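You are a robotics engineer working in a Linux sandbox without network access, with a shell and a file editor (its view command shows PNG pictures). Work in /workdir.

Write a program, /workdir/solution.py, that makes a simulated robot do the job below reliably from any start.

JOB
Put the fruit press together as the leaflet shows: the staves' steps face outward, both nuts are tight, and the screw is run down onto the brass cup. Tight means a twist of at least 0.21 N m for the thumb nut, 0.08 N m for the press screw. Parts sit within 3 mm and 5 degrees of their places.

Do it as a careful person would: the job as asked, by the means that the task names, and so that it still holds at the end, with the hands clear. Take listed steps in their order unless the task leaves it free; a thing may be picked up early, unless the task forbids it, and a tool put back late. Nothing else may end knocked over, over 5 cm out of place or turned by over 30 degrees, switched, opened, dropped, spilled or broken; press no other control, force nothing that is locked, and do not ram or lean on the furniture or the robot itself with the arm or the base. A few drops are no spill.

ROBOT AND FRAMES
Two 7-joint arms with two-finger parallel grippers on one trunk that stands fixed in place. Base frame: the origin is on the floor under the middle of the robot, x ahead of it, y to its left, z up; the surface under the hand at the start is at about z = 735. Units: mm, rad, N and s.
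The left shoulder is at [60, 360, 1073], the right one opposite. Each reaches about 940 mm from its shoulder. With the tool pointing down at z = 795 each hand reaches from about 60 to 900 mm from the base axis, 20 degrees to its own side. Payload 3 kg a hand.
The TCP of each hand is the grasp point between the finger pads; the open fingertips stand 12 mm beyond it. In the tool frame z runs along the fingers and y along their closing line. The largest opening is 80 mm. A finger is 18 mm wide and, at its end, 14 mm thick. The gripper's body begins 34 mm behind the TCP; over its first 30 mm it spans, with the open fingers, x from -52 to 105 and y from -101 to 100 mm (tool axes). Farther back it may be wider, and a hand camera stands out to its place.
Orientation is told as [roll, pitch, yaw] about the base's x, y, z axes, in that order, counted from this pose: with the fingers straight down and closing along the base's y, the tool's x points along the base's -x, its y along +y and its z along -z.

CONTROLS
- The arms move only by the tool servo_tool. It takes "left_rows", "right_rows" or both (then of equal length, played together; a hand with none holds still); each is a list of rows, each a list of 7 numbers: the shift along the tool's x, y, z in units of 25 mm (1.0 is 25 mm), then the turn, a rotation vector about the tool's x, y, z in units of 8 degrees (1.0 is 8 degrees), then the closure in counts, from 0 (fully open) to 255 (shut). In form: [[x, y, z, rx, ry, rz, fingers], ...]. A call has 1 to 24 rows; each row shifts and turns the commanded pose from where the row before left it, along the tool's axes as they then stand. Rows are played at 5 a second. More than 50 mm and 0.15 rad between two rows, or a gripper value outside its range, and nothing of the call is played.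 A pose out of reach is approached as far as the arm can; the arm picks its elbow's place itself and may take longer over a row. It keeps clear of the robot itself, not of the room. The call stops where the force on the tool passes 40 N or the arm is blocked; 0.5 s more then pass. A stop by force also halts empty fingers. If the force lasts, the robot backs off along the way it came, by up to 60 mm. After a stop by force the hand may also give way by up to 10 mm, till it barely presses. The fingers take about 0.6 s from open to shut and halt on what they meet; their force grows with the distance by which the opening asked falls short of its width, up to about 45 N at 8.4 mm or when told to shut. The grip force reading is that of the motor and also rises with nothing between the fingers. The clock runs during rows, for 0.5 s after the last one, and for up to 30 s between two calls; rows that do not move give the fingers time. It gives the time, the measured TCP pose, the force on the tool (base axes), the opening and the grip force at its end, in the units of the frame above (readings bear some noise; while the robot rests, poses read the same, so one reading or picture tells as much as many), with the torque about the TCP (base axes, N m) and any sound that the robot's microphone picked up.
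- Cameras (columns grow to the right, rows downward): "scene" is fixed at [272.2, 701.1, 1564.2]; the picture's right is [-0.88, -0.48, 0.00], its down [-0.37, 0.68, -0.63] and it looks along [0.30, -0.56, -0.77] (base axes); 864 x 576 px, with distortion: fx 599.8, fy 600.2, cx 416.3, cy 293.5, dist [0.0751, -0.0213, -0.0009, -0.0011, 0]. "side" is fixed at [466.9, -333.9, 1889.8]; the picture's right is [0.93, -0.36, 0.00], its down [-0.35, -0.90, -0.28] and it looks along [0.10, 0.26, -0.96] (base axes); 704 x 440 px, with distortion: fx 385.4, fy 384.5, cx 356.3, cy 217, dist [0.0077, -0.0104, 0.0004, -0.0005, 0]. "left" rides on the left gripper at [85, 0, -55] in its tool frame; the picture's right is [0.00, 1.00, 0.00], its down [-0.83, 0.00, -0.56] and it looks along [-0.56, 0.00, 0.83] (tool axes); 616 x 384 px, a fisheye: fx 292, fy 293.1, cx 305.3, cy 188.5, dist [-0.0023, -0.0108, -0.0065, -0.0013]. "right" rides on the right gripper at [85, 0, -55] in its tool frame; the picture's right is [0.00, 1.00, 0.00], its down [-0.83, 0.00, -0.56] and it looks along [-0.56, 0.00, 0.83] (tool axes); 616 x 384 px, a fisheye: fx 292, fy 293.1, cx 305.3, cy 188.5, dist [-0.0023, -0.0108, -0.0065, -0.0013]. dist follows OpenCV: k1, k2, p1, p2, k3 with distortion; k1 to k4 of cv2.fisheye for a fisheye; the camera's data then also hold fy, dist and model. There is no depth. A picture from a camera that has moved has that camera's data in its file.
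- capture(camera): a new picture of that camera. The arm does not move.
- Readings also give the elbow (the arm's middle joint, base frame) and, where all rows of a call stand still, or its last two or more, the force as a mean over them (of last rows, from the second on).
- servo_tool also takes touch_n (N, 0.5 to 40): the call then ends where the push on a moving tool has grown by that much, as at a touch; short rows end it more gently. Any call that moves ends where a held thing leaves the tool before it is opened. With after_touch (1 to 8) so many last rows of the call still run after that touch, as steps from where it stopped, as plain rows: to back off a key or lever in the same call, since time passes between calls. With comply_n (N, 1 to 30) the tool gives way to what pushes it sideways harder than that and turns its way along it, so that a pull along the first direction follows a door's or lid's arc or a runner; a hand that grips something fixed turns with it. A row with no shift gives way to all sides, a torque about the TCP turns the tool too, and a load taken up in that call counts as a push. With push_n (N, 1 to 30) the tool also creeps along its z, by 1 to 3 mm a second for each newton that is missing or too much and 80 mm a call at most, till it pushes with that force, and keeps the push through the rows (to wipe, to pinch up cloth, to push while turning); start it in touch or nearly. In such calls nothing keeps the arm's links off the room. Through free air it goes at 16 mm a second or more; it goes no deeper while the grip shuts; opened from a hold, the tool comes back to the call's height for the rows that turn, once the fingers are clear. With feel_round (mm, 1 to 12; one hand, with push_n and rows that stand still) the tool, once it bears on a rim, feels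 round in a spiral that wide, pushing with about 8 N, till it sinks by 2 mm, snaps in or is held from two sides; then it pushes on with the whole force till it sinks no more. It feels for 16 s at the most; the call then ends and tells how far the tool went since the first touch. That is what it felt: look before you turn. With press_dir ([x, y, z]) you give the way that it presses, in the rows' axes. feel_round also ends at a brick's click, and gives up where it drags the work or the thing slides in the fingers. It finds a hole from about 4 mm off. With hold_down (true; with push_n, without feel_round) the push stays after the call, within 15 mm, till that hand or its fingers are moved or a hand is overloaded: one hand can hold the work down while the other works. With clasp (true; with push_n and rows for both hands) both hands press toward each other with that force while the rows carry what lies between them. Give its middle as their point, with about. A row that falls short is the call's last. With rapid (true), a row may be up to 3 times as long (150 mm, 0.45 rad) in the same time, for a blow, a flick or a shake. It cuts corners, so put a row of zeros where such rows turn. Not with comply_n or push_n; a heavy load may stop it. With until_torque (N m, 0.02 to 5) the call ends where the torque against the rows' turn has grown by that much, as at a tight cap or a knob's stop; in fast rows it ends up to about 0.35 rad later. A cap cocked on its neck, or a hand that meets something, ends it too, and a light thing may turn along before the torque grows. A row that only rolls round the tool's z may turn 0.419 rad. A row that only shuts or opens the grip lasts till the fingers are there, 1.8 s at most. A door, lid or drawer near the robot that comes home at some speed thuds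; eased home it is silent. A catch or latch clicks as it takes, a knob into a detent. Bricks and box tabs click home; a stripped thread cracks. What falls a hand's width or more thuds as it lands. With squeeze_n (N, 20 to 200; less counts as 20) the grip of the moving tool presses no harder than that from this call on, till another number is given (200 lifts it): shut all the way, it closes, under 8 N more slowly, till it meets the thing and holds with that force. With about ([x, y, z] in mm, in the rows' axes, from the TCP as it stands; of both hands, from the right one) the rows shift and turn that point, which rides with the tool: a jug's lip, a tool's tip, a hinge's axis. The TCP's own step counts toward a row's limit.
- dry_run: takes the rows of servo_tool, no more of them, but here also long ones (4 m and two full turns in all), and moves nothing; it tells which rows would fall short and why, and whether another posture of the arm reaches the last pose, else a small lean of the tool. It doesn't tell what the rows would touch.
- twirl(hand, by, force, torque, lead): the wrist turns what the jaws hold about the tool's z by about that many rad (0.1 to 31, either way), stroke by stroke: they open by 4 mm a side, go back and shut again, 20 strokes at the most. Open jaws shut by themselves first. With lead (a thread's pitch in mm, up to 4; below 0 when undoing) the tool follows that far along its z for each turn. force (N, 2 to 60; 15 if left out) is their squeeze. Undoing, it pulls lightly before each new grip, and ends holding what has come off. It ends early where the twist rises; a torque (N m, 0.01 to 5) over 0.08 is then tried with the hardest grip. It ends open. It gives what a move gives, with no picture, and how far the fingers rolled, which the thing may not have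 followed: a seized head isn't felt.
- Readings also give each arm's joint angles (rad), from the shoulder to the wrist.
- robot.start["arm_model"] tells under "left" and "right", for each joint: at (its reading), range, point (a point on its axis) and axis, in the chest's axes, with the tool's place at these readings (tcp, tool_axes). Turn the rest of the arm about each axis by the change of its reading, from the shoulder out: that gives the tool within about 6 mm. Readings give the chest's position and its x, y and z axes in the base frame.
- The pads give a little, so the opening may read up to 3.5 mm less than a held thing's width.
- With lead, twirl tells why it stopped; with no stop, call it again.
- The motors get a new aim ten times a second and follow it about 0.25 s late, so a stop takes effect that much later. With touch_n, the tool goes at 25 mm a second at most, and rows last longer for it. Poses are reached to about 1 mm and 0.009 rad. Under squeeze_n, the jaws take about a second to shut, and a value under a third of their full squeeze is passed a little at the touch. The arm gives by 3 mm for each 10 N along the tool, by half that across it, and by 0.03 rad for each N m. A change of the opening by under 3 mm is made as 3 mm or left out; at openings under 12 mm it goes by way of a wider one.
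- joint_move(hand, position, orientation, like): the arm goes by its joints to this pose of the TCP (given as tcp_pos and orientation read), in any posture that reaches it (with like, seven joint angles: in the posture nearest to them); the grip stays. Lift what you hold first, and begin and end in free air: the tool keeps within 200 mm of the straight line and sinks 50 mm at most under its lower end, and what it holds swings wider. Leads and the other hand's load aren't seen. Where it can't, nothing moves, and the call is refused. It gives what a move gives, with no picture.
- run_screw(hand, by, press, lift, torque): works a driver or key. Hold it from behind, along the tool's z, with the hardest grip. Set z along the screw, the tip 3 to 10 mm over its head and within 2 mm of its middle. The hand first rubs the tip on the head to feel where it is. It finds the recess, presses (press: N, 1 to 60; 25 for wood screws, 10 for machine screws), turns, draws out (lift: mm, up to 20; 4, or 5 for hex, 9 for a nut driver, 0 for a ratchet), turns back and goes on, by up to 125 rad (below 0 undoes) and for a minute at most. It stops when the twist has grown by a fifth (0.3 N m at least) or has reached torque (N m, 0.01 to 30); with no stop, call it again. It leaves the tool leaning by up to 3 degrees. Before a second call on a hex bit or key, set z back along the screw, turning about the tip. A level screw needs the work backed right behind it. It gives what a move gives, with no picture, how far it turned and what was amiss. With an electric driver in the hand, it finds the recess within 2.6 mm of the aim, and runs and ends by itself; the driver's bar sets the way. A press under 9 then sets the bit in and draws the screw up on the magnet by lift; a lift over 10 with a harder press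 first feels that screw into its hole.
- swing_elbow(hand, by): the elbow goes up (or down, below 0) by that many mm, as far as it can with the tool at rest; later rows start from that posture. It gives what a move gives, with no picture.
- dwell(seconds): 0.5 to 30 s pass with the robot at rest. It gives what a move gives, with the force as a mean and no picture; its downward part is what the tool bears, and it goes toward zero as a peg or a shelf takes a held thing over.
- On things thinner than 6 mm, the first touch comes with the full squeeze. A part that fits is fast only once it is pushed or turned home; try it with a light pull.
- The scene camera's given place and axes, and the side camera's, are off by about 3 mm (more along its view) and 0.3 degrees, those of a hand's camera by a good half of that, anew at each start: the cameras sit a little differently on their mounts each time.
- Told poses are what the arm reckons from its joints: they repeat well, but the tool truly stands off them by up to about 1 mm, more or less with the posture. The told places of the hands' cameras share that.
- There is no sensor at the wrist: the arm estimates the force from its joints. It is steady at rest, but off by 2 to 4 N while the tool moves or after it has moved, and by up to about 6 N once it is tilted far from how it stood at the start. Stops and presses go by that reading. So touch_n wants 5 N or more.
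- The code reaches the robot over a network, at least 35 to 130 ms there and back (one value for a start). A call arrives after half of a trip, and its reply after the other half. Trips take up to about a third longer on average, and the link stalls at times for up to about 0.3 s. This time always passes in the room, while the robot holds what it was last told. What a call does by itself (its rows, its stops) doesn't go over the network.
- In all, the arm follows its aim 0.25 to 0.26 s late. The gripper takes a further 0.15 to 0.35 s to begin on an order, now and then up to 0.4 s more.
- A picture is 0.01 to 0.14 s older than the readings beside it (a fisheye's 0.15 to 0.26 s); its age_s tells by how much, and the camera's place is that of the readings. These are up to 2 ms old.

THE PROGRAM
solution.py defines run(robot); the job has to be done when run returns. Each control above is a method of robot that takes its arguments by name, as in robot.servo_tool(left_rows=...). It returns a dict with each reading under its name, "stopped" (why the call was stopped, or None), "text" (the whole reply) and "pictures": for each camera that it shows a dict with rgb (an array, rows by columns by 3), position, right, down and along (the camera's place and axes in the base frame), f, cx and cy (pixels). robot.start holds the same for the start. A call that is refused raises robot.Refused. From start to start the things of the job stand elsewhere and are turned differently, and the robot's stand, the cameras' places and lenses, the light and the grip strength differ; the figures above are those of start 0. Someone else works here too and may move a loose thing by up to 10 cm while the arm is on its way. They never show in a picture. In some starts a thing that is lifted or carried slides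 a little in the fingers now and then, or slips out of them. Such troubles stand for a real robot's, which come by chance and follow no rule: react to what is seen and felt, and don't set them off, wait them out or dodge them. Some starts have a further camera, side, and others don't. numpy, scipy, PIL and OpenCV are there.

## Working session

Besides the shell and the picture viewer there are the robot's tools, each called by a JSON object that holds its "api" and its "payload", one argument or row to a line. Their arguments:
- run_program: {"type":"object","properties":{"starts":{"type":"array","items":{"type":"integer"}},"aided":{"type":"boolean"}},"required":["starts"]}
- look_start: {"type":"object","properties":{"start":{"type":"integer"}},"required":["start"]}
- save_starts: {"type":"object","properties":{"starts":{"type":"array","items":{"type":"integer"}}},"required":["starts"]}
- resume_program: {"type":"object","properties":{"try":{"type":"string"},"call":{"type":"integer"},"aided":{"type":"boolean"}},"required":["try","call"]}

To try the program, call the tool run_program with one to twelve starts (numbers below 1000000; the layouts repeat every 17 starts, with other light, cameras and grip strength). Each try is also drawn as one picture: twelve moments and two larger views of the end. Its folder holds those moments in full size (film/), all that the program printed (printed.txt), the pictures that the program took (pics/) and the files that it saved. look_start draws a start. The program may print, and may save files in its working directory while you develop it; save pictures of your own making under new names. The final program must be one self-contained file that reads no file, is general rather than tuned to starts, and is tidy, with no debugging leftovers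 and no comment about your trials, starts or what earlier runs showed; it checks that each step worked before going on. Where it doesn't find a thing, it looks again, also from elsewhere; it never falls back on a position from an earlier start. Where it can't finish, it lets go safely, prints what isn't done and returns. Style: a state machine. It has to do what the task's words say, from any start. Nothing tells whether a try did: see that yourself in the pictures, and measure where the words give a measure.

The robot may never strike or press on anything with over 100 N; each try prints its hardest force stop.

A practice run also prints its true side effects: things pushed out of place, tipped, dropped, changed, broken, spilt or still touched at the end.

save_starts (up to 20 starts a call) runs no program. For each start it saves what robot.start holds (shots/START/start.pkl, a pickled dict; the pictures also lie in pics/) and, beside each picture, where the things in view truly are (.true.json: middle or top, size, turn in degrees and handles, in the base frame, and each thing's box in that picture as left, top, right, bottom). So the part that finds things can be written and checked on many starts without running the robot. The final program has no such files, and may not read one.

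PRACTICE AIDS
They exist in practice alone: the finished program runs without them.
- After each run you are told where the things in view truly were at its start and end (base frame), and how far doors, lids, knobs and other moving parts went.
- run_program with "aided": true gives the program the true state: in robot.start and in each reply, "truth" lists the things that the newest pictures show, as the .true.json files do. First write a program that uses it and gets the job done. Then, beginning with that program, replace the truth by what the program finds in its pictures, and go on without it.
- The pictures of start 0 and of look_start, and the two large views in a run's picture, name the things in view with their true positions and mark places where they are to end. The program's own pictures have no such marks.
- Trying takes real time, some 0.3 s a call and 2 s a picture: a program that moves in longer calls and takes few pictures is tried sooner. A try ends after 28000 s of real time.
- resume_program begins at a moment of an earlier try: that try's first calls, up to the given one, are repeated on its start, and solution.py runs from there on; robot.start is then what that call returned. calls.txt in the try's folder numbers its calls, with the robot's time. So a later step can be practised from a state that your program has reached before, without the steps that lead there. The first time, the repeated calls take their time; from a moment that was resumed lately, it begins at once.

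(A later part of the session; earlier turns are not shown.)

{"api": "run_program", "payload": {
  "starts": [105,106,107,108,109,110,111,112,113,114,115,116]
}}

```text
start 105: the program ran to its end; ended at 1479 s after 624 calls; force stops 0; side effects: none; picture: runs/040_start105/film.png
truly, at the start (base frame, mm): press base middle [717.0, -7.0, 837.0], turned -91.0 degrees; stave middle [547.0, 250.0, 793.0], turned -92.0 degrees; stave middle [546.0, 198.0, 793.0], turned -92.0 degrees; stave middle [589.0, 249.0, 793.0], turned -92.0 degrees; stave middle [588.0, 197.0, 793.0], turned -92.0 degrees; stave middle [631.0, 247.0, 793.0], turned -92.0 degrees; stave middle [630.0, 195.0, 793.0], turned -92.0 degrees; stave middle [673.0, 246.0, 793.0], turned -92.0 degrees; stave middle [672.0, 194.0, 793.0], turned -92.0 degrees; stave middle [715.0, 245.0, 793.0], turned -92.0 degrees; stave middle [714.0, 193.0, 793.0], turned -92.0 degrees; wide hoop middle [545.0, 419.0, 743.0], turned 89.0 degrees; narrow hoop middle [783.0, 434.0, 743.0], turned -59.0 degrees; pressing plate middle [508.0, -96.0, 771.0], turned 28.0 degrees; thrust cup middle [541.0, -228.0, 743.0], turned 119.0 degrees; press beam middle [682.0, -387.0, 748.0], turned -64.0 degrees
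truly, at the end (base frame, mm): press base middle [716.0, -7.0, 837.0], turned -91.0 degrees; stave middle [680.0, -39.0, 830.0], turned -55.0 degrees; stave middle [770.0, -41.0, 830.0], turned 53.0 degrees; stave middle [709.0, 46.0, 830.0], turned -163.0 degrees; stave middle [742.0, -61.0, 830.0], turned 17.0 degrees; stave middle [771.0, 25.0, 830.0], turned 124.0 degrees; stave middle [744.0, 45.0, 830.0], turned 161.0 degrees; stave middle [681.0, 26.0, 830.0], turned -127.0 degrees; stave middle [670.0, -6.0, 830.0], turned -91.0 degrees; stave middle [781.0, -8.0, 830.0], turned 89.0 degrees; stave middle [707.0, -60.0, 830.0], turned -19.0 degrees; wide hoop middle [726.0, -7.0, 806.0], turned -1.0 degrees; narrow hoop middle [728.0, -7.0, 870.0], turned -1.0 degrees; pressing plate middle [727.0, -9.0, 834.0], turned -10.0 degrees; thrust cup middle [727.0, -9.0, 866.0], turned 148.0 degrees; press beam middle [726.0, -7.0, 920.0], turned -91.0 degrees
ALIGN: the left arm was stopped on its way
ALIGN: the left arm was stopped on its way
ALIGN: the left arm was stopped on its way
ALIGN: the left arm was stopped on its way
REACH: the plate is not where it was
Found the plate again
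The nut is tight: 0.61 N m
The nut is tight: 0.47 N m
The screw is tight: 0.43 N m
The press is put together
time 1478.7 cpu 161

start 106: the program ran to its end; ended at 1295 s after 492 calls; force stops 0; side effects: none; picture: runs/040_start106/film.png
truly, at the start (base frame, mm): press base middle [622.0, 3.0, 837.0], turned -85.0 degrees; stave middle [556.0, 231.0, 793.0], turned -90.0 degrees; stave middle [556.0, 179.0, 793.0], turned -90.0 degrees; stave middle [598.0, 231.0, 793.0], turned -90.0 degrees; stave middle [598.0, 179.0, 793.0], turned -90.0 degrees; stave middle [640.0, 231.0, 793.0], turned -90.0 degrees; stave middle [640.0, 179.0, 793.0], turned -90.0 degrees; stave middle [682.0, 231.0, 793.0], turned -90.0 degrees; stave middle [682.0, 179.0, 793.0], turned -90.0 degrees; stave middle [724.0, 231.0, 793.0], turned -90.0 degrees; stave middle [724.0, 179.0, 793.0], turned -90.0 degrees; wide hoop middle [591.0, 378.0, 743.0], turned -24.0 degrees; narrow hoop middle [840.0, 366.0, 743.0], turned -2.0 degrees; pressing plate middle [485.0, -214.0, 771.0], turned -146.0 degrees; thrust cup middle [818.0, -89.0, 743.0], turned -96.0 degrees; press beam middle [780.0, -256.0, 748.0], turned -91.0 degrees
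truly, at the end (base frame, mm): press base middle [621.0, 4.0, 837.0], turned -85.0 degrees; stave middle [653.0, -48.0, 830.0], turned 22.0 degrees; stave middle [644.0, 58.0, 830.0], turned 167.0 degrees; stave middle [609.0, 56.0, 830.0], turned -157.0 degrees; stave middle [618.0, -50.0, 830.0], turned -14.0 degrees; stave middle [584.0, 34.0, 830.0], turned -121.0 degrees; stave middle [589.0, -32.0, 830.0], turned -50.0 degrees; stave middle [687.0, 9.0, 830.0], turned 95.0 degrees; stave middle [576.0, 0.0, 830.0], turned -87.0 degrees; stave middle [679.0, -25.0, 830.0], turned 59.0 degrees; stave middle [674.0, 41.0, 830.0], turned 131.0 degrees; wide hoop middle [632.0, 4.0, 806.0], turned -176.0 degrees; narrow hoop middle [632.0, 4.0, 870.0], turned 5.0 degrees; pressing plate middle [632.0, 5.0, 834.0], turned -104.0 degrees; thrust cup middle [632.0, 4.0, 866.0], turned -132.0 degrees; press beam middle [631.0, 5.0, 920.0], turned -86.0 degrees
ALIGN: the stave has slid in the fingers
CARRY: the stave has slipped out of the fingers
Found the stave again
The nut is tight: 0.50 N m
ALIGN: the nut has slid in the fingers
The nut is tight: 0.49 N m
The screw is tight: 0.33 N m
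The press is put together
time 1294.5 cpu 164

start 107: the program ran to its end; ended at 1346 s after 518 calls; force stops 0; side effects: none; picture: runs/040_start107/film.png
truly, at the start (base frame, mm): press base middle [590.0, -163.0, 837.0], turned -83.0 degrees; stave middle [485.0, 73.0, 793.0], turned -92.0 degrees; stave middle [483.0, 21.0, 793.0], turned -92.0 degrees; stave middle [527.0, 71.0, 793.0], turned -92.0 degrees; stave middle [525.0, 19.0, 793.0], turned -92.0 degrees; stave middle [569.0, 69.0, 793.0], turned -92.0 degrees; stave middle [567.0, 17.0, 793.0], turned -92.0 degrees; stave middle [611.0, 67.0, 793.0], turned -92.0 degrees; stave middle [609.0, 15.0, 793.0], turned -92.0 degrees; stave middle [653.0, 66.0, 793.0], turned -92.0 degrees; stave middle [651.0, 14.0, 793.0], turned -92.0 degrees; wide hoop middle [436.0, 257.0, 743.0], turned -98.0 degrees; narrow hoop middle [622.0, 246.0, 743.0], turned -77.0 degrees; pressing plate middle [367.0, -371.0, 771.0], turned 178.0 degrees; thrust cup middle [494.0, -506.0, 743.0], turned 21.0 degrees; press beam middle [711.0, -484.0, 748.0], turned 87.0 degrees
truly, at the end (base frame, mm): press base middle [590.0, -163.0, 837.0], turned -83.0 degrees; stave middle [558.0, -200.0, 830.0], turned -48.0 degrees; stave middle [551.0, -135.0, 830.0], turned -119.0 degrees; stave middle [623.0, -213.0, 830.0], turned 25.0 degrees; stave middle [655.0, -156.0, 830.0], turned 97.0 degrees; stave middle [544.0, -169.0, 830.0], turned -84.0 degrees; stave middle [589.0, -217.0, 830.0], turned -11.0 degrees; stave middle [576.0, -112.0, 830.0], turned -156.0 degrees; stave middle [641.0, -125.0, 830.0], turned 132.0 degrees; stave middle [648.0, -190.0, 830.0], turned 61.0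 degrees; stave middle [610.0, -108.0, 830.0], turned 169.0 degrees; wide hoop middle [600.0, -163.0, 806.0], turned -173.0 degrees; narrow hoop middle [599.0, -164.0, 870.0], turned -174.0 degrees; pressing plate middle [600.0, -163.0, 834.0], turned -166.0 degrees; thrust cup middle [600.0, -163.0, 866.0], turned 57.0 degrees; press beam middle [600.0, -162.0, 920.0], turned 96.0 degrees
INSERT: the stave did not go in
INSERT: the stave did not go in
The nut is tight: 0.39 N m
The nut is tight: 0.44 N m
The screw is tight: 0.31 N m
The press is put together
time 1346.0 cpu 193

start 108: the program ran to its end; ended at 1226 s after 471 calls; force stops 0; side effects: none; picture: runs/040_start108/film.png
truly, at the start (base frame, mm): press base middle [630.0, -98.0, 837.0], turned -92.0 degrees; stave middle [590.0, 175.0, 793.0], turned -97.0 degrees; stave middle [584.0, 123.0, 793.0], turned -97.0 degrees; stave middle [632.0, 170.0, 793.0], turned -97.0 degrees; stave middle [626.0, 118.0, 793.0], turned -97.0 degrees; stave middle [673.0, 165.0, 793.0], turned -97.0 degrees; stave middle [667.0, 113.0, 793.0], turned -97.0 degrees; stave middle [715.0, 160.0, 793.0], turned -97.0 degrees; stave middle [709.0, 109.0, 793.0], turned -97.0 degrees; stave middle [757.0, 155.0, 793.0], turned -97.0 degrees; stave middle [751.0, 104.0, 793.0], turned -97.0 degrees; wide hoop middle [495.0, 312.0, 743.0], turned 86.0 degrees; narrow hoop middle [714.0, 333.0, 743.0], turned 114.0 degrees; pressing plate middle [487.0, -342.0, 771.0], turned 180.0 degrees; thrust cup middle [853.0, -144.0, 743.0], turned -162.0 degrees; press beam middle [833.0, -444.0, 748.0], turned 89.0 degrees
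truly, at the end (base frame, mm): press base middle [630.0, -98.0, 837.0], turned -92.0 degrees; stave middle [656.0, -152.0, 830.0], turned 16.0 degrees; stave middle [684.0, -132.0, 830.0], turned 52.0 degrees; stave middle [624.0, -45.0, 830.0], turned -164.0 degrees; stave middle [659.0, -45.0, 830.0], turned 160.0 degrees; stave middle [596.0, -64.0, 830.0], turned -128.0 degrees; stave middle [594.0, -130.0, 830.0], turned -56.0 degrees; stave middle [695.0, -99.0, 830.0], turned 89.0 degrees; stave middle [686.0, -67.0, 830.0], turned 124.0 degrees; stave middle [584.0, -96.0, 830.0], turned -92.0 degrees; stave middle [621.0, -150.0, 830.0], turned -20.0 degrees; wide hoop middle [640.0, -99.0, 806.0], turned -2.0 degrees; narrow hoop middle [640.0, -98.0, 870.0], turned -2.0 degrees; pressing plate middle [639.0, -98.0, 834.0], turned -172.0 degrees; thrust cup middle [640.0, -99.0, 866.0], turned -144.0 degrees; press beam middle [639.0, -98.0, 920.0], turned 88.0 degrees
The nut is tight: 0.62 N m
The nut is tight: 0.63 N m
ALIGN: the screw has slid in the fingers
The screw is tight: 0.32 N m
The press is put together
time 1226.0 cpu 139

start 109: the program ran to its end; ended at 1314 s after 497 calls; force stops 6, the hardest at 50 N; side effects: none; picture: runs/040_start109/film.png
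truly, at the start (base frame, mm): press base middle [569.0, 60.0, 837.0], turned -88.0 degrees; stave middle [380.0, 321.0, 793.0], turned -105.0 degrees; stave middle [367.0, 270.0, 793.0], turned -105.0 degrees; stave middle [421.0, 310.0, 793.0], turned -105.0 degrees; stave middle [407.0, 259.0, 793.0], turned -105.0 degrees; stave middle [461.0, 299.0, 793.0], turned -105.0 degrees; stave middle [448.0, 249.0, 793.0], turned -105.0 degrees; stave middle [502.0, 288.0, 793.0], turned -105.0 degrees; stave middle [489.0, 238.0, 793.0], turned -105.0 degrees; stave middle [543.0, 277.0, 793.0], turned -105.0 degrees; stave middle [529.0, 227.0, 793.0], turned -105.0 degrees; wide hoop middle [431.0, 527.0, 743.0], turned -101.0 degrees; narrow hoop middle [719.0, 452.0, 743.0], turned -1.0 degrees; pressing plate middle [434.0, -147.0, 771.0], turned 159.0 degrees; thrust cup middle [581.0, -123.0, 743.0], turned -115.0 degrees; press beam middle [676.0, -212.0, 748.0], turned 81.0 degrees
truly, at the end (base frame, mm): press base middle [567.0, 59.0, 837.0], turned -89.0 degrees; stave middle [622.0, 28.0, 830.0], turned 55.0 degrees; stave middle [533.0, 27.0, 830.0], turned -53.0 degrees; stave middle [559.0, 113.0, 830.0], turned -161.0 degrees; stave middle [521.0, 59.0, 830.0], turned -89.0 degrees; stave middle [633.0, 60.0, 830.0], turned 91.0 degrees; stave middle [594.0, 8.0, 830.0], turned 19.0 degrees; stave middle [531.0, 91.0, 830.0], turned -125.0 degrees; stave middle [594.0, 114.0, 830.0], turned 163.0 degrees; stave middle [622.0, 93.0, 830.0], turned 127.0 degrees; stave middle [561.0, 7.0, 830.0], turned -17.0 degrees; wide hoop middle [577.0, 60.0, 806.0], turned -179.0 degrees; narrow hoop middle [577.0, 64.0, 870.0], turned -1.0 degrees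; pressing plate middle [578.0, 58.0, 834.0], turned -152.0 degrees; thrust cup middle [578.0, 59.0, 866.0], turned -77.0 degrees; press beam middle [577.0, 60.0, 920.0], turned 91.0 degrees
REACH: the nut is not where it was
Found the nut again
The nut is tight: 0.52 N m
The nut is tight: 0.51 N m
The screw is tight: 0.30 N m
CHECK: the screw is not where it was
Found the screw again
CARRY: the screw has slipped out of the fingers
The screw is not seen
Not done: screw
time 1313.6 cpu 189

start 110: the program ran to its end; ended at 1283 s after 512 calls; force stops 0; side effects: none; picture: runs/040_start110/film.png
truly, at the start (base frame, mm): press base middle [619.0, -151.0, 837.0], turned -91.0 degrees; stave middle [505.0, 77.0, 793.0], turned -92.0 degrees; stave middle [503.0, 25.0, 793.0], turned -92.0 degrees; stave middle [547.0, 75.0, 793.0], turned -92.0 degrees; stave middle [545.0, 23.0, 793.0], turned -92.0 degrees; stave middle [589.0, 74.0, 793.0], turned -92.0 degrees; stave middle [587.0, 22.0, 793.0], turned -92.0 degrees; stave middle [631.0, 72.0, 793.0], turned -92.0 degrees; stave middle [629.0, 20.0, 793.0], turned -92.0 degrees; stave middle [673.0, 71.0, 793.0], turned -92.0 degrees; stave middle [671.0, 19.0, 793.0], turned -92.0 degrees; wide hoop middle [530.0, 236.0, 743.0], turned -49.0 degrees; narrow hoop middle [715.0, 225.0, 743.0], turned -33.0 degrees; pressing plate middle [541.0, -355.0, 771.0], turned 96.0 degrees; thrust cup middle [500.0, -499.0, 743.0], turned 60.0 degrees; press beam middle [724.0, -439.0, 748.0], turned -94.0 degrees
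truly, at the end (base frame, mm): press base middle [619.0, -152.0, 837.0], turned -91.0 degrees; stave middle [610.0, -204.0, 830.0], turned -19.0 degrees; stave middle [585.0, -118.0, 830.0], turned -127.0 degrees; stave middle [644.0, -205.0, 830.0], turned 16.0 degrees; stave middle [673.0, -186.0, 830.0], turned 53.0 degrees; stave middle [684.0, -153.0, 830.0], turned 89.0 degrees; stave middle [675.0, -120.0, 830.0], turned 125.0 degrees; stave middle [647.0, -99.0, 830.0], turned 161.0 degrees; stave middle [583.0, -183.0, 830.0], turned -56.0 degrees; stave middle [613.0, -98.0, 830.0], turned -164.0 degrees; stave middle [573.0, -150.0, 830.0], turned -92.0 degrees; wide hoop middle [629.0, -152.0, 806.0], turned 179.0 degrees; narrow hoop middle [630.0, -152.0, 870.0], turned -1.0 degrees; pressing plate middle [628.0, -152.0, 834.0], turned 84.0 degrees; thrust cup middle [628.0, -152.0, 866.0], turned 92.0 degrees; press beam middle [629.0, -151.0, 920.0], turned -92.0 degrees
ALIGN: the beam has slid in the fingers
The nut is tight: 0.43 N m
The nut is tight: 0.69 N m
The screw is tight: 0.80 N m
The press is put together
time 1283.1 cpu 140

start 111: the program ran to its end; ended at 1178 s after 450 calls; force stops 0; side effects: none; picture: runs/040_start111/film.png
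truly, at the start (base frame, mm): press base middle [604.0, -22.0, 837.0], turned -91.0 degrees; stave middle [477.0, 274.0, 793.0], turned -102.0 degrees; stave middle [466.0, 223.0, 793.0], turned -102.0 degrees; stave middle [519.0, 265.0, 793.0], turned -102.0 degrees; stave middle [508.0, 214.0, 793.0], turned -102.0 degrees; stave middle [560.0, 256.0, 793.0], turned -102.0 degrees; stave middle [549.0, 205.0, 793.0], turned -102.0 degrees; stave middle [601.0, 247.0, 793.0], turned -102.0 degrees; stave middle [590.0, 196.0, 793.0], turned -102.0 degrees; stave middle [642.0, 238.0, 793.0], turned -102.0 degrees; stave middle [631.0, 188.0, 793.0], turned -102.0 degrees; wide hoop middle [570.0, 476.0, 743.0], turned -96.0 degrees; narrow hoop middle [846.0, 382.0, 743.0], turned -4.0 degrees; pressing plate middle [460.0, -234.0, 771.0], turned 40.0 degrees; thrust cup middle [447.0, -347.0, 743.0], turned -93.0 degrees; press beam middle [783.0, -113.0, 748.0], turned 98.0 degrees
truly, at the end (base frame, mm): press base middle [603.0, -22.0, 837.0], turned -91.0 degrees; stave middle [569.0, 11.0, 830.0], turned -127.0 degrees; stave middle [595.0, -75.0, 830.0], turned -19.0 degrees; stave middle [669.0, -23.0, 830.0], turned 89.0 degrees; stave middle [598.0, 31.0, 830.0], turned -163.0 degrees; stave middle [630.0, -75.0, 830.0], turned 17.0 degrees; stave middle [660.0, 9.0, 830.0], turned 124.0 degrees; stave middle [657.0, -56.0, 830.0], turned 53.0 degrees; stave middle [557.0, -21.0, 830.0], turned -92.0 degrees; stave middle [568.0, -54.0, 830.0], turned -55.0 degrees; stave middle [632.0, 30.0, 830.0], turned 161.0 degrees; wide hoop middle [614.0, -24.0, 806.0], turned 180.0 degrees; narrow hoop middle [614.0, -23.0, 870.0], turned -1.0 degrees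; pressing plate middle [613.0, -22.0, 834.0], turned 84.0 degrees; thrust cup middle [613.0, -23.0, 866.0], turned -14.0 degrees; press beam middle [613.0, -22.0, 920.0], turned -91.0 degrees
ALIGN: the beam has slid in the fingers
The nut is tight: 0.52 N m
The nut is tight: 0.56 N m
The screw is tight: 0.33 N m
The press is put together
time 1178.2 cpu 133

start 112: the program ran to its end; ended at 1457 s after 509 calls; force stops 0; side effects: none; picture: runs/040_start112/film.png
truly, at the start (base frame, mm): press base middle [638.0, 68.0, 837.0], turned -89.0 degrees; stave middle [567.0, 292.0, 793.0], turned -89.0 degrees; stave middle [569.0, 240.0, 793.0], turned -89.0 degrees; stave middle [609.0, 293.0, 793.0], turned -89.0 degrees; stave middle [610.0, 241.0, 793.0], turned -89.0 degrees; stave middle [651.0, 294.0, 793.0], turned -89.0 degrees; stave middle [652.0, 242.0, 793.0], turned -89.0 degrees; stave middle [693.0, 295.0, 793.0], turned -89.0 degrees; stave middle [694.0, 243.0, 793.0], turned -89.0 degrees; stave middle [735.0, 296.0, 793.0], turned -89.0 degrees; stave middle [736.0, 244.0, 793.0], turned -89.0 degrees; wide hoop middle [537.0, 462.0, 743.0], turned 1.0 degrees; narrow hoop middle [783.0, 443.0, 743.0], turned -76.0 degrees; pressing plate middle [605.0, -150.0, 771.0], turned 146.0 degrees; thrust cup middle [821.0, 20.0, 743.0], turned -36.0 degrees; press beam middle [841.0, -220.0, 748.0], turned -4.0 degrees
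truly, at the end (base frame, mm): press base middle [638.0, 68.0, 837.0], turned -89.0 degrees; stave middle [666.0, 16.0, 830.0], turned 18.0 degrees; stave middle [592.0, 68.0, 830.0], turned -90.0 degrees; stave middle [694.0, 37.0, 830.0], turned 55.0 degrees; stave middle [664.0, 122.0, 830.0], turned 162.0 degrees; stave middle [630.0, 121.0, 830.0], turned -161.0 degrees; stave middle [603.0, 35.0, 830.0], turned -54.0 degrees; stave middle [602.0, 101.0, 830.0], turned -125.0 degrees; stave middle [632.0, 15.0, 830.0], turned -17.0 degrees; stave middle [704.0, 70.0, 830.0], turned 91.0 degrees; stave middle [692.0, 102.0, 830.0], turned 127.0 degrees; wide hoop middle [648.0, 70.0, 806.0], turned -179.0 degrees; narrow hoop middle [649.0, 68.0, 870.0], turned -179.0 degrees; pressing plate middle [648.0, 69.0, 834.0], turned -178.0 degrees; thrust cup middle [649.0, 68.0, 866.0], turned 111.0 degrees; press beam middle [648.0, 69.0, 920.0], turned 91.0 degrees
ALIGN: the stave has slid in the fingers
CARRY: the wide hoop has slipped out of the fingers
Found the wide hoop again
REACH: the wide hoop is not where it was
Found the wide hoop again
The nut is tight: 0.56 N m
The nut is tight: 0.51 N m
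The screw is tight: 0.37 N m
The press is put together
time 1456.8 cpu 316

start 113: the program ran to its end; ended at 1334 s after 497 calls; force stops 0; side effects: none; picture: runs/040_start113/film.png
truly, at the start (base frame, mm): press base middle [516.0, 9.0, 837.0], turned -90.0 degrees; stave middle [406.0, 231.0, 793.0], turned -90.0 degrees; stave middle [406.0, 179.0, 793.0], turned -90.0 degrees; stave middle [448.0, 231.0, 793.0], turned -90.0 degrees; stave middle [448.0, 179.0, 793.0], turned -90.0 degrees; stave middle [490.0, 231.0, 793.0], turned -90.0 degrees; stave middle [490.0, 179.0, 793.0], turned -90.0 degrees; stave middle [532.0, 231.0, 793.0], turned -90.0 degrees; stave middle [532.0, 179.0, 793.0], turned -90.0 degrees; stave middle [574.0, 231.0, 793.0], turned -90.0 degrees; stave middle [574.0, 179.0, 793.0], turned -90.0 degrees; wide hoop middle [438.0, 417.0, 743.0], turned -28.0 degrees; narrow hoop middle [753.0, 315.0, 743.0], turned -120.0 degrees; pressing plate middle [378.0, -210.0, 771.0], turned 169.0 degrees; thrust cup middle [551.0, -192.0, 743.0], turned 103.0 degrees; press beam middle [684.0, -289.0, 748.0], turned 93.0 degrees
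truly, at the end (base frame, mm): press base middle [516.0, 9.0, 837.0], turned -91.0 degrees; stave middle [509.0, 62.0, 830.0], turned -163.0 degrees; stave middle [480.0, -24.0, 830.0], turned -55.0 degrees; stave middle [543.0, -45.0, 830.0], turned 17.0 degrees; stave middle [571.0, 41.0, 830.0], turned 125.0 degrees; stave middle [570.0, -24.0, 830.0], turned 54.0 degrees; stave middle [470.0, 9.0, 830.0], turned -91.0 degrees; stave middle [481.0, 42.0, 830.0], turned -127.0 degrees; stave middle [543.0, 61.0, 830.0], turned 161.0 degrees; stave middle [581.0, 8.0, 830.0], turned 89.0 degrees; stave middle [507.0, -44.0, 830.0], turned -19.0 degrees; wide hoop middle [525.0, 8.0, 806.0], turned 180.0 degrees; narrow hoop middle [526.0, 8.0, 870.0], turned 0.0 degrees; pressing plate middle [525.0, 9.0, 834.0], turned -142.0 degrees; thrust cup middle [525.0, 9.0, 866.0], turned 98.0 degrees; press beam middle [526.0, 9.0, 920.0], turned -90.0 degrees
CARRY: the stave has slipped out of the fingers
Found the stave again
ALIGN: the beam has slid in the fingers
The nut is tight: 0.45 N m
The nut is tight: 0.62 N m
The screw is tight: 0.32 N m
The press is put together
time 1334.2 cpu 131

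start 114: the program ran to its end; ended at 1379 s after 503 calls; force stops 0; side effects: none; picture: runs/040_start114/film.png
truly, at the start (base frame, mm): press base middle [654.0, -160.0, 837.0], turned 169.0 degrees; stave middle [572.0, 128.0, 793.0], turned -93.0 degrees; stave middle [570.0, 76.0, 793.0], turned -93.0 degrees; stave middle [614.0, 126.0, 793.0], turned -93.0 degrees; stave middle [612.0, 74.0, 793.0], turned -93.0 degrees; stave middle [656.0, 124.0, 793.0], turned -93.0 degrees; stave middle [654.0, 72.0, 793.0], turned -93.0 degrees; stave middle [698.0, 122.0, 793.0], turned -93.0 degrees; stave middle [696.0, 70.0, 793.0], turned -93.0 degrees; stave middle [740.0, 120.0, 793.0], turned -93.0 degrees; stave middle [738.0, 68.0, 793.0], turned -93.0 degrees; wide hoop middle [555.0, 309.0, 743.0], turned 65.0 degrees; narrow hoop middle [889.0, 226.0, 743.0], turned 125.0 degrees; pressing plate middle [552.0, -494.0, 771.0], turned 74.0 degrees; thrust cup middle [470.0, -131.0, 743.0], turned -108.0 degrees; press beam middle [838.0, -214.0, 748.0], turned -84.0 degrees
truly, at the end (base frame, mm): press base middle [654.0, -160.0, 837.0], turned 169.0 degrees; stave middle [693.0, -132.0, 830.0], turned 133.0 degrees; stave middle [676.0, -220.0, 830.0], turned 25.0 degrees; stave middle [642.0, -224.0, 830.0], turned -11.0 degrees; stave middle [701.0, -197.0, 830.0], turned 61.0 degrees; stave middle [597.0, -176.0, 830.0], turned -83.0 degrees; stave middle [611.0, -208.0, 830.0], turned -47.0 degrees; stave middle [663.0, -115.0, 830.0], turned 169.0 degrees; stave middle [707.0, -163.0, 830.0], turned 97.0 degrees; stave middle [629.0, -119.0, 830.0], turned -155.0 degrees; stave middle [603.0, -143.0, 830.0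], turned -119.0 degrees; wide hoop middle [653.0, -169.0, 806.0], turned -101.0 degrees; narrow hoop middle [652.0, -171.0, 870.0], turned 79.0 degrees; pressing plate middle [653.0, -169.0, 834.0], turned 178.0 degrees; thrust cup middle [653.0, -170.0, 866.0], turned 6.0 degrees; press beam middle [653.0, -169.0, 920.0], turned 169.0 degrees
DRAG: the beam had to be dragged out of a corner
Found the beam again
DRAG: the beam had to be dragged out of a corner
Found the beam again
The nut is tight: 0.48 N m
The nut is tight: 0.43 N m
The screw is tight: 0.35 N m
The press is put together
time 1379.4 cpu 190

start 115: the program ran to its end; ended at 1265 s after 456 calls; force stops 0; side effects: none; picture: runs/040_start115/film.png
truly, at the start (base frame, mm): press base middle [494.0, -49.0, 837.0], turned -85.0 degrees; stave middle [426.0, 183.0, 793.0], turned -89.0 degrees; stave middle [427.0, 131.0, 793.0], turned -89.0 degrees; stave middle [468.0, 184.0, 793.0], turned -89.0 degrees; stave middle [469.0, 132.0, 793.0], turned -89.0 degrees; stave middle [510.0, 184.0, 793.0], turned -89.0 degrees; stave middle [511.0, 132.0, 793.0], turned -89.0 degrees; stave middle [551.0, 185.0, 793.0], turned -89.0 degrees; stave middle [553.0, 133.0, 793.0], turned -89.0 degrees; stave middle [593.0, 186.0, 793.0], turned -89.0 degrees; stave middle [595.0, 134.0, 793.0], turned -89.0 degrees; wide hoop middle [460.0, 310.0, 743.0], turned 171.0 degrees; narrow hoop middle [791.0, 334.0, 743.0], turned -44.0 degrees; pressing plate middle [421.0, -270.0, 771.0], turned 177.0 degrees; thrust cup middle [692.0, -239.0, 743.0], turned -116.0 degrees; press beam middle [710.0, -414.0, 748.0], turned -112.0 degrees
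truly, at the end (base frame, mm): press base middle [493.0, -49.0, 837.0], turned -85.0 degrees; stave middle [448.0, -52.0, 830.0], turned -86.0 degrees; stave middle [490.0, -103.0, 830.0], turned -13.0 degrees; stave middle [482.0, 3.0, 830.0], turned -157.0 degrees; stave middle [546.0, -12.0, 830.0], turned 130.0 degrees; stave middle [525.0, -99.0, 830.0], turned 23.0 degrees; stave middle [461.0, -85.0, 830.0], turned -51.0 degrees; stave middle [551.0, -77.0, 830.0], turned 59.0 degrees; stave middle [516.0, 6.0, 830.0], turned 167.0 degrees; stave middle [559.0, -43.0, 830.0], turned 95.0 degrees; stave middle [456.0, -19.0, 830.0], turned -121.0 degrees; wide hoop middle [503.0, -48.0, 806.0], turned -176.0 degrees; narrow hoop middle [505.0, -48.0, 870.0], turned 5.0 degrees; pressing plate middle [504.0, -48.0, 834.0], turned -128.0 degrees; thrust cup middle [504.0, -49.0, 866.0], turned -112.0 degrees; press beam middle [503.0, -48.0, 920.0], turned -85.0 degrees
The nut is tight: 0.66 N m
ALIGN: the nut has slid in the fingers
The nut is tight: 0.48 N m
The screw is tight: 0.47 N m
The press is put together
time 1265.3 cpu 173

start 116: the program ran to its end; ended at 1246 s after 483 calls; force stops 0; side effects: none; picture: runs/040_start116/film.png
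truly, at the start (base frame, mm): press base middle [649.0, -94.0, 837.0], turned -87.0 degrees; stave middle [581.0, 124.0, 793.0], turned -89.0 degrees; stave middle [582.0, 72.0, 793.0], turned -89.0 degrees; stave middle [623.0, 125.0, 793.0], turned -89.0 degrees; stave middle [624.0, 73.0, 793.0], turned -89.0 degrees; stave middle [665.0, 126.0, 793.0], turned -89.0 degrees; stave middle [666.0, 74.0, 793.0], turned -89.0 degrees; stave middle [707.0, 126.0, 793.0], turned -89.0 degrees; stave middle [708.0, 74.0, 793.0], turned -89.0 degrees; stave middle [749.0, 127.0, 793.0], turned -89.0 degrees; stave middle [750.0, 75.0, 793.0], turned -89.0 degrees; wide hoop middle [531.0, 318.0, 743.0], turned 72.0 degrees; narrow hoop middle [770.0, 262.0, 743.0], turned -5.0 degrees; pressing plate middle [516.0, -301.0, 771.0], turned -2.0 degrees; thrust cup middle [471.0, -86.0, 743.0], turned -43.0 degrees; press beam middle [794.0, -369.0, 748.0], turned -105.0 degrees
truly, at the end (base frame, mm): press base middle [648.0, -94.0, 837.0], turned -87.0 degrees; stave middle [678.0, -146.0, 830.0], turned 20.0 degrees; stave middle [705.0, -124.0, 830.0], turned 57.0 degrees; stave middle [638.0, -41.0, 830.0], turned -159.0 degrees; stave middle [615.0, -129.0, 830.0], turned -51.0 degrees; stave middle [611.0, -63.0, 830.0], turned -123.0 degrees; stave middle [644.0, -147.0, 830.0], turned -15.0 degrees; stave middle [714.0, -90.0, 830.0], turned 93.0 degrees; stave middle [702.0, -58.0, 830.0], turned 129.0 degrees; stave middle [603.0, -96.0, 830.0], turned -87.0 degrees; stave middle [672.0, -40.0, 830.0], turned 165.0 degrees; wide hoop middle [658.0, -93.0, 806.0], turned 3.0 degrees; narrow hoop middle [659.0, -94.0, 870.0], turned 3.0 degrees; pressing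 plate middle [660.0, -93.0, 834.0], turned -14.0 degrees; thrust cup middle [660.0, -93.0, 866.0], turned -15.0 degrees; press beam middle [658.0, -93.0, 920.0], turned -87.0 degrees
CARRY: the narrow hoop has slipped out of the fingers
Found the narrow hoop again
The nut is tight: 0.52 N m
The nut is tight: 0.68 N m
The screw is tight: 0.30 N m
The press is put together
time 1246.2 cpu 179
```

```bash
cd /workdir; grep -n "screw is not where" runs/040_start109/log.txt; awk '/^DRIVE/{f=1} f' runs/040_start109/log.txt | grep -v "^DRIVE" | tail -75 | cut -c1-200 | sed -E 's/ w [0-9.]+ *$//' | head -78
```

```text
608:  !!! the screw is not where it was
  #421 t1127 r 11  [537.5 -18.4 1015.2 99.2 0.0 9.9] F[1.8 -0.3 -1.9] Tz 0.0 w 80.1 q3 48 
  #423 t1132 r 19  [493.7 35.3 1015.2 -21.1 -0.0 10.0] F[1.6 0.7 -0.4] Tz 0.14
    @424 base m0.68 [2.1 0.3 0.0 0.0 0.0 -0.5] -> [579.2 58.4 735.4 -88.6]
    @424 base m0.69 [-0.0 -0.0 0.0 0.0 0.0 0.0] -> [579.2 58.4 735.4 -88.6]
    @424 screw m0.58 [1.5 1.4 0.0 0.0 -0.0 1.4] -> [578.2 58.4 895.2 46.2]
    @424 screw m0.59 [0.0 0.0 0.0 -0.0 0.0 0.0] -> [578.2 58.5 895.2 46.2]
CHOOSE after #424 cpu 121
===== screw left grip [0.0 0.0 112.0 0.0 0.0 0.0] () seat [0 0 -32 0 0 180]
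REACH after #424 cpu 122
  #425 t1136 r 16  [399.1 -560.4 1129.8 -0.1 0.0 0.0] F[1.5 -1.5 -0.3] Tz 0.24
  #426 t1141 l 21  [577.2 59.2 1051.9 -134.0 -0.1 -0.5] F[-0.6 -0.3 0.5] Tz -0.05
    @427 screw m0.73 [-1.3 -0.8 0.0 -0.0 -0.0 -0.1] -> [578.5 59.9 895.2 -133.9]
GRASP after #428 cpu 122
  #429 t1144 l 11 touch_n=8 [579.5 59.7 1007.5 -133.9 -0.2 0.0] F[-1.3 0.2 2.0] Tz 0.17
    @430 screw m0.61 [-0.4 0.1 0.0 0.0 0.0 0.0] -> [578.9 60.1 895.2 -133.9]
  #431 t1146 l 1  [579.1 60.1 1007.6 -133.9 -0.3 0.0] F[-3.3 1.3 2.3] Tz 0.08
CARRY after #431 cpu 122
  #432 t1147 l 4  [578.2 61.0 1022.2 -133.9 -0.6 -0.1] F[-4.1 2.1 -22.8] Tz -0.09
  #433 t1150 l dwell seconds=0.8 [579.4 60.2 1073.9 -133.9 -0.2 0.0] F[-2.5 0.4 1.1] Tz -0.1
  #434 t1150 l 12  [579.4 60.2 1073.9 -133.9 -0.2 0.0] F[-2.5 0.4 1.1] Tz -0.1
  !!! the screw has slipped out of the fingers
RECOVER after #434 cpu 122
  #435 t1151 l 1  [579.4 60.2 1073.9 -133.9 -0.2 0.0] F[-2.4 0.3 0.9] Tz -0.11
  #436 t1153 l 5  [578.9 60.3 1119.0 -133.9 -0.2 0.0] F[-2.0 1.8 1.1] Tz -0.08
SEARCH after #436 cpu 122
  #438 t1157 l 17  [493.2 110.8 1015.4 -30.1 0.2 10.2] F[-0.5 1.8 0.6] Tz 0.09
  #440 t1160 l 11  [492.7 69.6 1015.0 30.0 -0.1 10.0] F[-2.6 1.4 0.1] Tz -0.02
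  #442 t1164 l 19  [527.3 130.6 1014.8 -89.8 0.1 9.6] F[-2.0 -0.3 0.9] Tz -0.11
    @443 base m0.79 [-2.0 -1.5 0.0 0.0 0.0 -0.2] -> [577.6 60.3 735.4 -88.7]
    @443 base m0.81 [-0.0 -0.0 0.0 0.0 0.0 -0.0] -> [577.6 60.3 735.4 -88.8]
    @443 screw m0.30 [0.8 -1.2 0.0 0.0 0.0 -0.9] -> [577.7 60.7 961.9 -134.8]
    @437 HUNT4 screw r0.18 [545 14 862]  lean 5 [-0.0 -0.1 1.0] [0.18]
SEARCH after #443 cpu 132
  #444 t1179 l 15  [400.1 560.3 1131.8 -0.3 0.1 0.2] F[-2.4 -0.9 0.7] Tz 0.0
  #445 t1182 l 13  [626.0 431.0 1110.0 -14.8 0.2 9.9] F[-1.2 -0.5 -0.5] Tz -0.1
  #448 t1184 l 7  [405.1 429.4 1130.2 -14.9 -0.0 15.0] F[-1.2 -0.7 0.5] Tz -0.09
  #451 t1187 l 9  [404.7 149.5 1130.3 -14.9 -0.0 15.1] F[-2.4 1.2 0.6] Tz -0.15
  #454 t1189 l 7  [625.1 150.4 1109.9 -15.1 -0.1 10.2] F[-1.1 0.6 1.0] Tz 0.05
    @446 HUNT8 screw r0.27 [541 254 777]  lean 54 [-0.5 0.7 0.6] [0.27]
EXAMINE after #456 cpu 150
  #457 t1209 r 8  [399.9 -561.2 1129.4 0.3 0.2 -0.1] F[2.9 0.6 -0.2] Tz 0.1
  #458 t1215 l 24  [541.5 254.0 926.3 -162.8 0.2 0.3] F[-0.9 0.5 1.8] Tz 0.14
  #459 t1216 l 1  [541.5 253.9 926.5 -162.7 0.2 0.3] F[-0.8 0.6 1.8] Tz 0.13
  #461 t1220 l 20  [541.6 254.0 858.2 -57.2 -0.3 0.3] F[-0.2 1.3 0.3] Tz -0.01
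  #463 t1226 l 24  [540.3 253.7 918.4 47.4 -0.2 0.0] F[-1.3 0.7 1.1] Tz 0.11
  #464 t1227 l 1  [540.5 253.7 918.5 47.4 -0.3 -0.0] F[-1.2 0.7 1.1] Tz 0.1
    @460 HUNT3 screw r0.15 [508 258 789]  lean 2 [-0.0 -0.0 1.0] [0.15]
SEARCH after #465 cpu 161
  #466 t1240 l 11  [399.2 559.3 1130.6 0.2 0.3 -0.3] F[-1.0 -0.9 0.4] Tz 0.08
  #467 t1244 l 13  [589.7 429.6 1109.5 30.1 -0.2 10.1] F[-1.6 -0.4 0.1] Tz -0.21
  #470 t1246 l 7  [370.2 430.6 1131.4 30.0 0.3 15.1] F[-1.4 0.7 0.3] Tz -0.15
  #473 t1249 l 9  [369.4 149.7 1130.0 29.9 0.0 15.0] F[-1.6 -0.4 -0.2] Tz -0.17
  #476 t1251 l 7  [590.5 150.7 1110.3 30.1 0.1 10.2] F[0.1 0.3 -0.7] Tz -0.23
    @468 HUNT8 screw r0.27 [661 28 817]  lean 48 [-0.5 0.5 0.7] [0.27]
EXAMINE after #478 cpu 180
  #479 t1272 r 8  [399.5 -560.8 1128.5 0.0 0.2 -0.3] F[3.1 0.1 -1.0] Tz -0.14
  #480 t1276 l 24  [633.1 77.7 1024.0 -85.4 -1.9 3.0] F[-1.8 -0.2 0.6] Tz -0.09 w 80.1  stopped in row 18 (left hand): the force on the tool passed its limit at 50 N (the readings are from after the s
  #481 t1278 l 3  [610.5 88.4 1023.2 -85.5 -1.1 3.1] F[-1.2 -0.9 0.6] Tz -0.08
  #482 t1281 l 19  [622.9 44.7 976.9 -172.9 -1.2 1.6] F[-3.0 0.8 5.2] Tz 0.09 w 80.1  stopped in row 15 (left hand): the force on the tool passed its limit at 44 N (the readings are from after the sto
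  #483 t1282 l 4  [629.4 38.5 976.5 -174.1 -0.9 1.6] F[-4.7 0.0 5.2] Tz 0.02 w 80.1  stopped in row 2 (left hand): the force on the tool passed its limit at 42 N (the readings are from after the stop)
  #485 t1286 l 19  [654.4 29.7 981.9 -95.5 -3.7 -2.1] F[-1.4 0.0 1.2] Tz -0.07 w 80.1  stopped in row 15 (left hand): the force on the tool passed its limit at 41 N (the readings are from after the st
  #486 t1287 l 4  [608.8 58.2 980.7 -95.0 -2.9 -1.7] F[-0.4 -1.7 -2.2] Tz 0.09
  #487 t1289 l 5  [621.4 54.3 974.5 -74.7 -0.4 -0.6] F[-13.3 13.8 20.5] Tz -0.66
  #488 t1290 l 4  [627.2 49.8 975.4 -75.0 -0.7 -0.7] F[-1.2 0.2 2.2] Tz -0.05 w 80.1  stopped in row 2 (left hand): the force on the tool passed its limit at 45 N (the readings are from after the stop
  #490 t1292 l 17  [637.5 45.4 973.5 -44.4 -2.7 -1.9] F[-1.0 0.8 -0.2] Tz 0.16 w 80.1  stopped in row 6 (left hand): the force on the tool passed its limit at 47 N (the readings are from after the sto
  #491 t1293 l 3  [623.4 54.6 973.3 -44.0 -2.1 -1.7] F[-0.8 0.2 1.5] Tz -0.02
  #492 t1296 l 13  [626.2 46.9 958.5 31.0 0.2 -0.3] F[-1.3 -0.6 -0.3] Tz 0.02
  #493 t1298 l 6  [661.4 27.8 911.1 31.0 -0.1 0.1] F[-1.4 -0.6 0.1] Tz 0.04
    @484 HUNT3 screw r0.15 [586 -44 800]  lean 130 [0.7 0.2 -0.6] [0.15]
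SEARCH after #494 cpu 189
SET_DOWN after #494 cpu 189
GIVE_UP after #494 cpu 189
  #495 t1308 l 1  [661.3 27.8 911.2 31.0 -0.1 0.1] F[-1.3 -0.6 0.2] Tz 0.04
  #496 t1310 l 5  [661.4 28.0 955.8 31.0 -0.1 0.1] F[-2.0 0.4 -0.5] Tz -0.05
  #497 t1314 l 16  [398.1 559.0 1130.0 0.3 -0.0 0.1] F[-1.1 -0.4 0.2] Tz 0.0
```

```bash
cd /workdir; awk '/^===== screw/{f=1} f' runs/040_start109/log.txt | head -48 | cut -c1-230 | sed -E 's/ w [0-9.]+ *$//'; echo; grep -h -B7 "^RELEASE" runs/040_start108/log.txt | tail -8 | cut -c1-200; cd dev; python3 ev.py 040_start109 415:raw 420:raw 430:raw
```

```text
===== screw right grip [0.0 0.0 112.0 0.0 0.0 0.0] () seat [0 0 -32 0 0 0]
REACH after #391 cpu 119
  #392 t1082 l 17  [396.7 558.6 1132.0 0.3 0.0 0.3] F[-1.4 -0.9 0.9] Tz -0.08
  #393 t1085 r 11  [506.0 -319.4 891.5 59.2 0.1 -0.0] F[0.1 -0.8 -1.3] Tz 0.12
    @394 screw m0.62 [-1.4 -0.3 0.0 0.0 0.0 0.2] -> [506.1 -320.6 735.0 59.4]
GRASP after #395 cpu 119
  #396 t1088 r 11 touch_n=8 [506.4 -320.8 847.2 59.5 -0.2 -0.1] F[2.3 -0.5 0.4] Tz 0.07
    @397 screw m0.73 [0.4 0.3 0.0 0.0 0.0 0.0] -> [506.0 -320.2 735.0 59.5]
  #398 t1090 r 1  [506.4 -320.9 847.3 59.4 -0.1 -0.1] F[2.2 -0.5 1.2] Tz 0.08
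CARRY after #398 cpu 119
  #399 t1091 r 4  [506.4 -320.6 871.5 59.4 -0.2 -0.1] F[0.5 0.4 -3.7] Tz 0.02
  #400 t1096 r 19  [578.6 61.6 1069.2 91.8 0.3 0.5] F[2.8 0.1 -2.0] Tz 0.12 w 23.1 q3 49 
ALIGN after #400 cpu 119
  #402 t1097 r 3  [570.6 53.7 1069.5 91.8 0.3 0.5] F[1.3 0.1 -3.1] Tz 0.17 w 23.1 q3 50 
    @403 screw(held) m0.57 [-0.6 0.0 0.5 0.1 -0.1 0.1] -> [-0.6 0.0 0.5 0.1 -0.1 0.1]
    @403 beam m0.69 [-2.4 -0.6 0.0 0.0 0.0 -0.8] -> [579.1 58.5 908.3 91.0]
    @403 beam m0.69 [-0.1 0.0 0.3 -0.0 0.0 -0.0] -> [579.1 58.4 908.6 91.0]
INSERT after #403 cpu 120
  #404 t1099 r 7 touch_n=10 [579.4 58.5 1051.8 91.3 0.2 0.5] F[0.1 0.8 -2.5] Tz -0.03 w 23.1 q3 48 
  #405 t1103 r 18 touch_n=6 [578.8 58.2 1008.3 91.3 0.2 0.5] F[2.2 0.1 -1.2] Tz 0.1 w 23.1 q3 46 stopped in row 18 (right hand): TOUCH
DRIVE after #405 cpu 120
  #406 t1104 r 2  [578.7 58.2 1008.2 86.3 0.1 0.5] F[2.8 -0.1 1.1] Tz -0.11 w 23.1 q3 45 
  #407 t1106 r 6 push_n=4 until_torque=0.25 [577.8 58.2 1007.8 51.9 0.1 0.5] F[0.4 -0.3 0.4] Tz 0.24 w 23.1  stopped in row 4 (right hand): the torque grew by the amount asked
  #408 t1107 r 2  [577.8 58.2 1007.8 50.0 0.1 0.4] F[0.9 -0.8 -0.8] Tz 0.25
  #409 t1108 r 2  [577.8 58.2 1007.8 48.4 0.1 0.4] F[1.3 1.0 -1.5] Tz 0.09
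  #410 t1109 r 2  [577.7 58.2 1007.7 47.1 0.1 0.4] F[2.5 -0.7 0.3] Tz 0.12
  #411 t1110 r 2  [577.7 58.3 1007.7 45.4 0.1 0.4] F[1.8 -0.6 -1.8] Tz 0.19
RELEASE after #411 cpu 120
  #412 t1111 r 1  [577.7 58.3 1007.7 45.4 0.1 0.4] F[1.9 -0.6 -1.8] Tz 0.18
  #413 t1113 r 5  [577.8 58.4 1052.7 45.4 0.1 0.4] F[1.1 -0.6 -0.8] Tz 0.19
CHECK after #413 cpu 120
    @414 screw m0.22 [0.0 0.0 0.0 0.0 0.0 -0.0] -> [577.7 58.4 895.2 45.3]
  !!! the screw is not where it was
RECOVER after #414 cpu 121
  #415 t1115 r 1  [577.9 58.4 1052.6 45.4 0.1 0.4] F[1.2 -0.7 -0.7] Tz 0.17
  #416 t1116 r 5  [577.8 58.3 1097.7 45.4 0.1 0.4] F[1.1 2.3 -1.4] Tz 0.08
SEARCH after #416 cpu 121
  #418 t1120 r 17  [398.3 -559.5 1130.6 0.0 -0.2 0.1] F[1.6 0.3 -0.4] Tz -0.03
  #419 t1124 r 15  [501.5 -4.5 1016.2 38.6 -0.1 10.0] F[0.8 -1.4 -1.0] Tz 0.07 w 80.1 q3 42 
  #421 t1127 r 11  [537.5 -18.4 1015.2 99.2 0.0 9.9] F[1.8 -0.3 -1.9] Tz 0.0 w 80.1 q3 48 
  #423 t1132 r 19  [493.7 35.3 1015.2 -21.1 -0.0 10.0] F[1.6 0.7 -0.4] Tz 0.14
    @424 base m0.68 [2.1 0.3 0.0 0.0 0.0 -0.5] -> [579.2 58.4 735.4 -88.6]
    @424 base m0.69 [-0.0 -0.0 0.0 0.0 0.0 0.0] -> [579.2 58.4 735.4 -88.6]
    @424 screw m0.58 [1.5 1.4 0.0 0.0 -0.0 1.4] -> [578.2 58.4 895.2 46.2]
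    @424 screw m0.59 [0.0 0.0 0.0 -0.0 0.0 0.0] -> [578.2 58.5 895.2 46.2]
CHOOSE after #424 cpu 121
===== screw left grip [0.0 0.0 112.0 0.0 0.0 0.0] () seat [0 0 -32 0 0 180]
REACH after #424 cpu 122

  #454 t1204 r 2  [639.8 -98.9 994.0 61.9 0.0 -0.3] F[-1.6 -1.0 -0.1] Tz 0.16 w 23.0  
  #455 t1205 r 2  [639.8 -98.9 994.0 60.4 0.0 -0.3] F[-1.7 0.0 -0.7] Tz 0.26 w 23.0  
  #456 t1206 r 2  [639.9 -98.8 994.0 59.0 0.0 -0.3] F[-1.5 0.5 -0.2] Tz 0.32 w 23.0  
  #457 t1207 r 2  [639.9 -98.8 994.1 57.5 -0.0 -0.3] F[-1.3 -0.3 -0.2] Tz 0.31 w 23.0  
  #458 t1208 r 2  [639.8 -98.9 994.1 55.7 0.0 -0.3] F[-1.8 -0.3 0.1] Tz 0.3 w 22.7  
  #459 t1209 r 2  [639.8 -98.9 994.1 54.1 0.0 -0.3] F[-0.7 -0.7 0.4] Tz 0.26 w 23.0  
  #460 t1210 r 2  [639.8 -99.0 994.1 52.7 0.0 -0.3] F[-0.2 -1.1 0.0] Tz 0.41 w 23.0  
RELEASE after #460 cpu 138Traceback (most recent call last):
  File "/workdir/dev/ev.py", line 30, in <module>
    im=cv2.imread(R.pic[int(n)]); ims.append(cv2.resize(im[:,116:500],(500,500))); continue
                  ~~~~~^^^^^^^^
KeyError: 415
```

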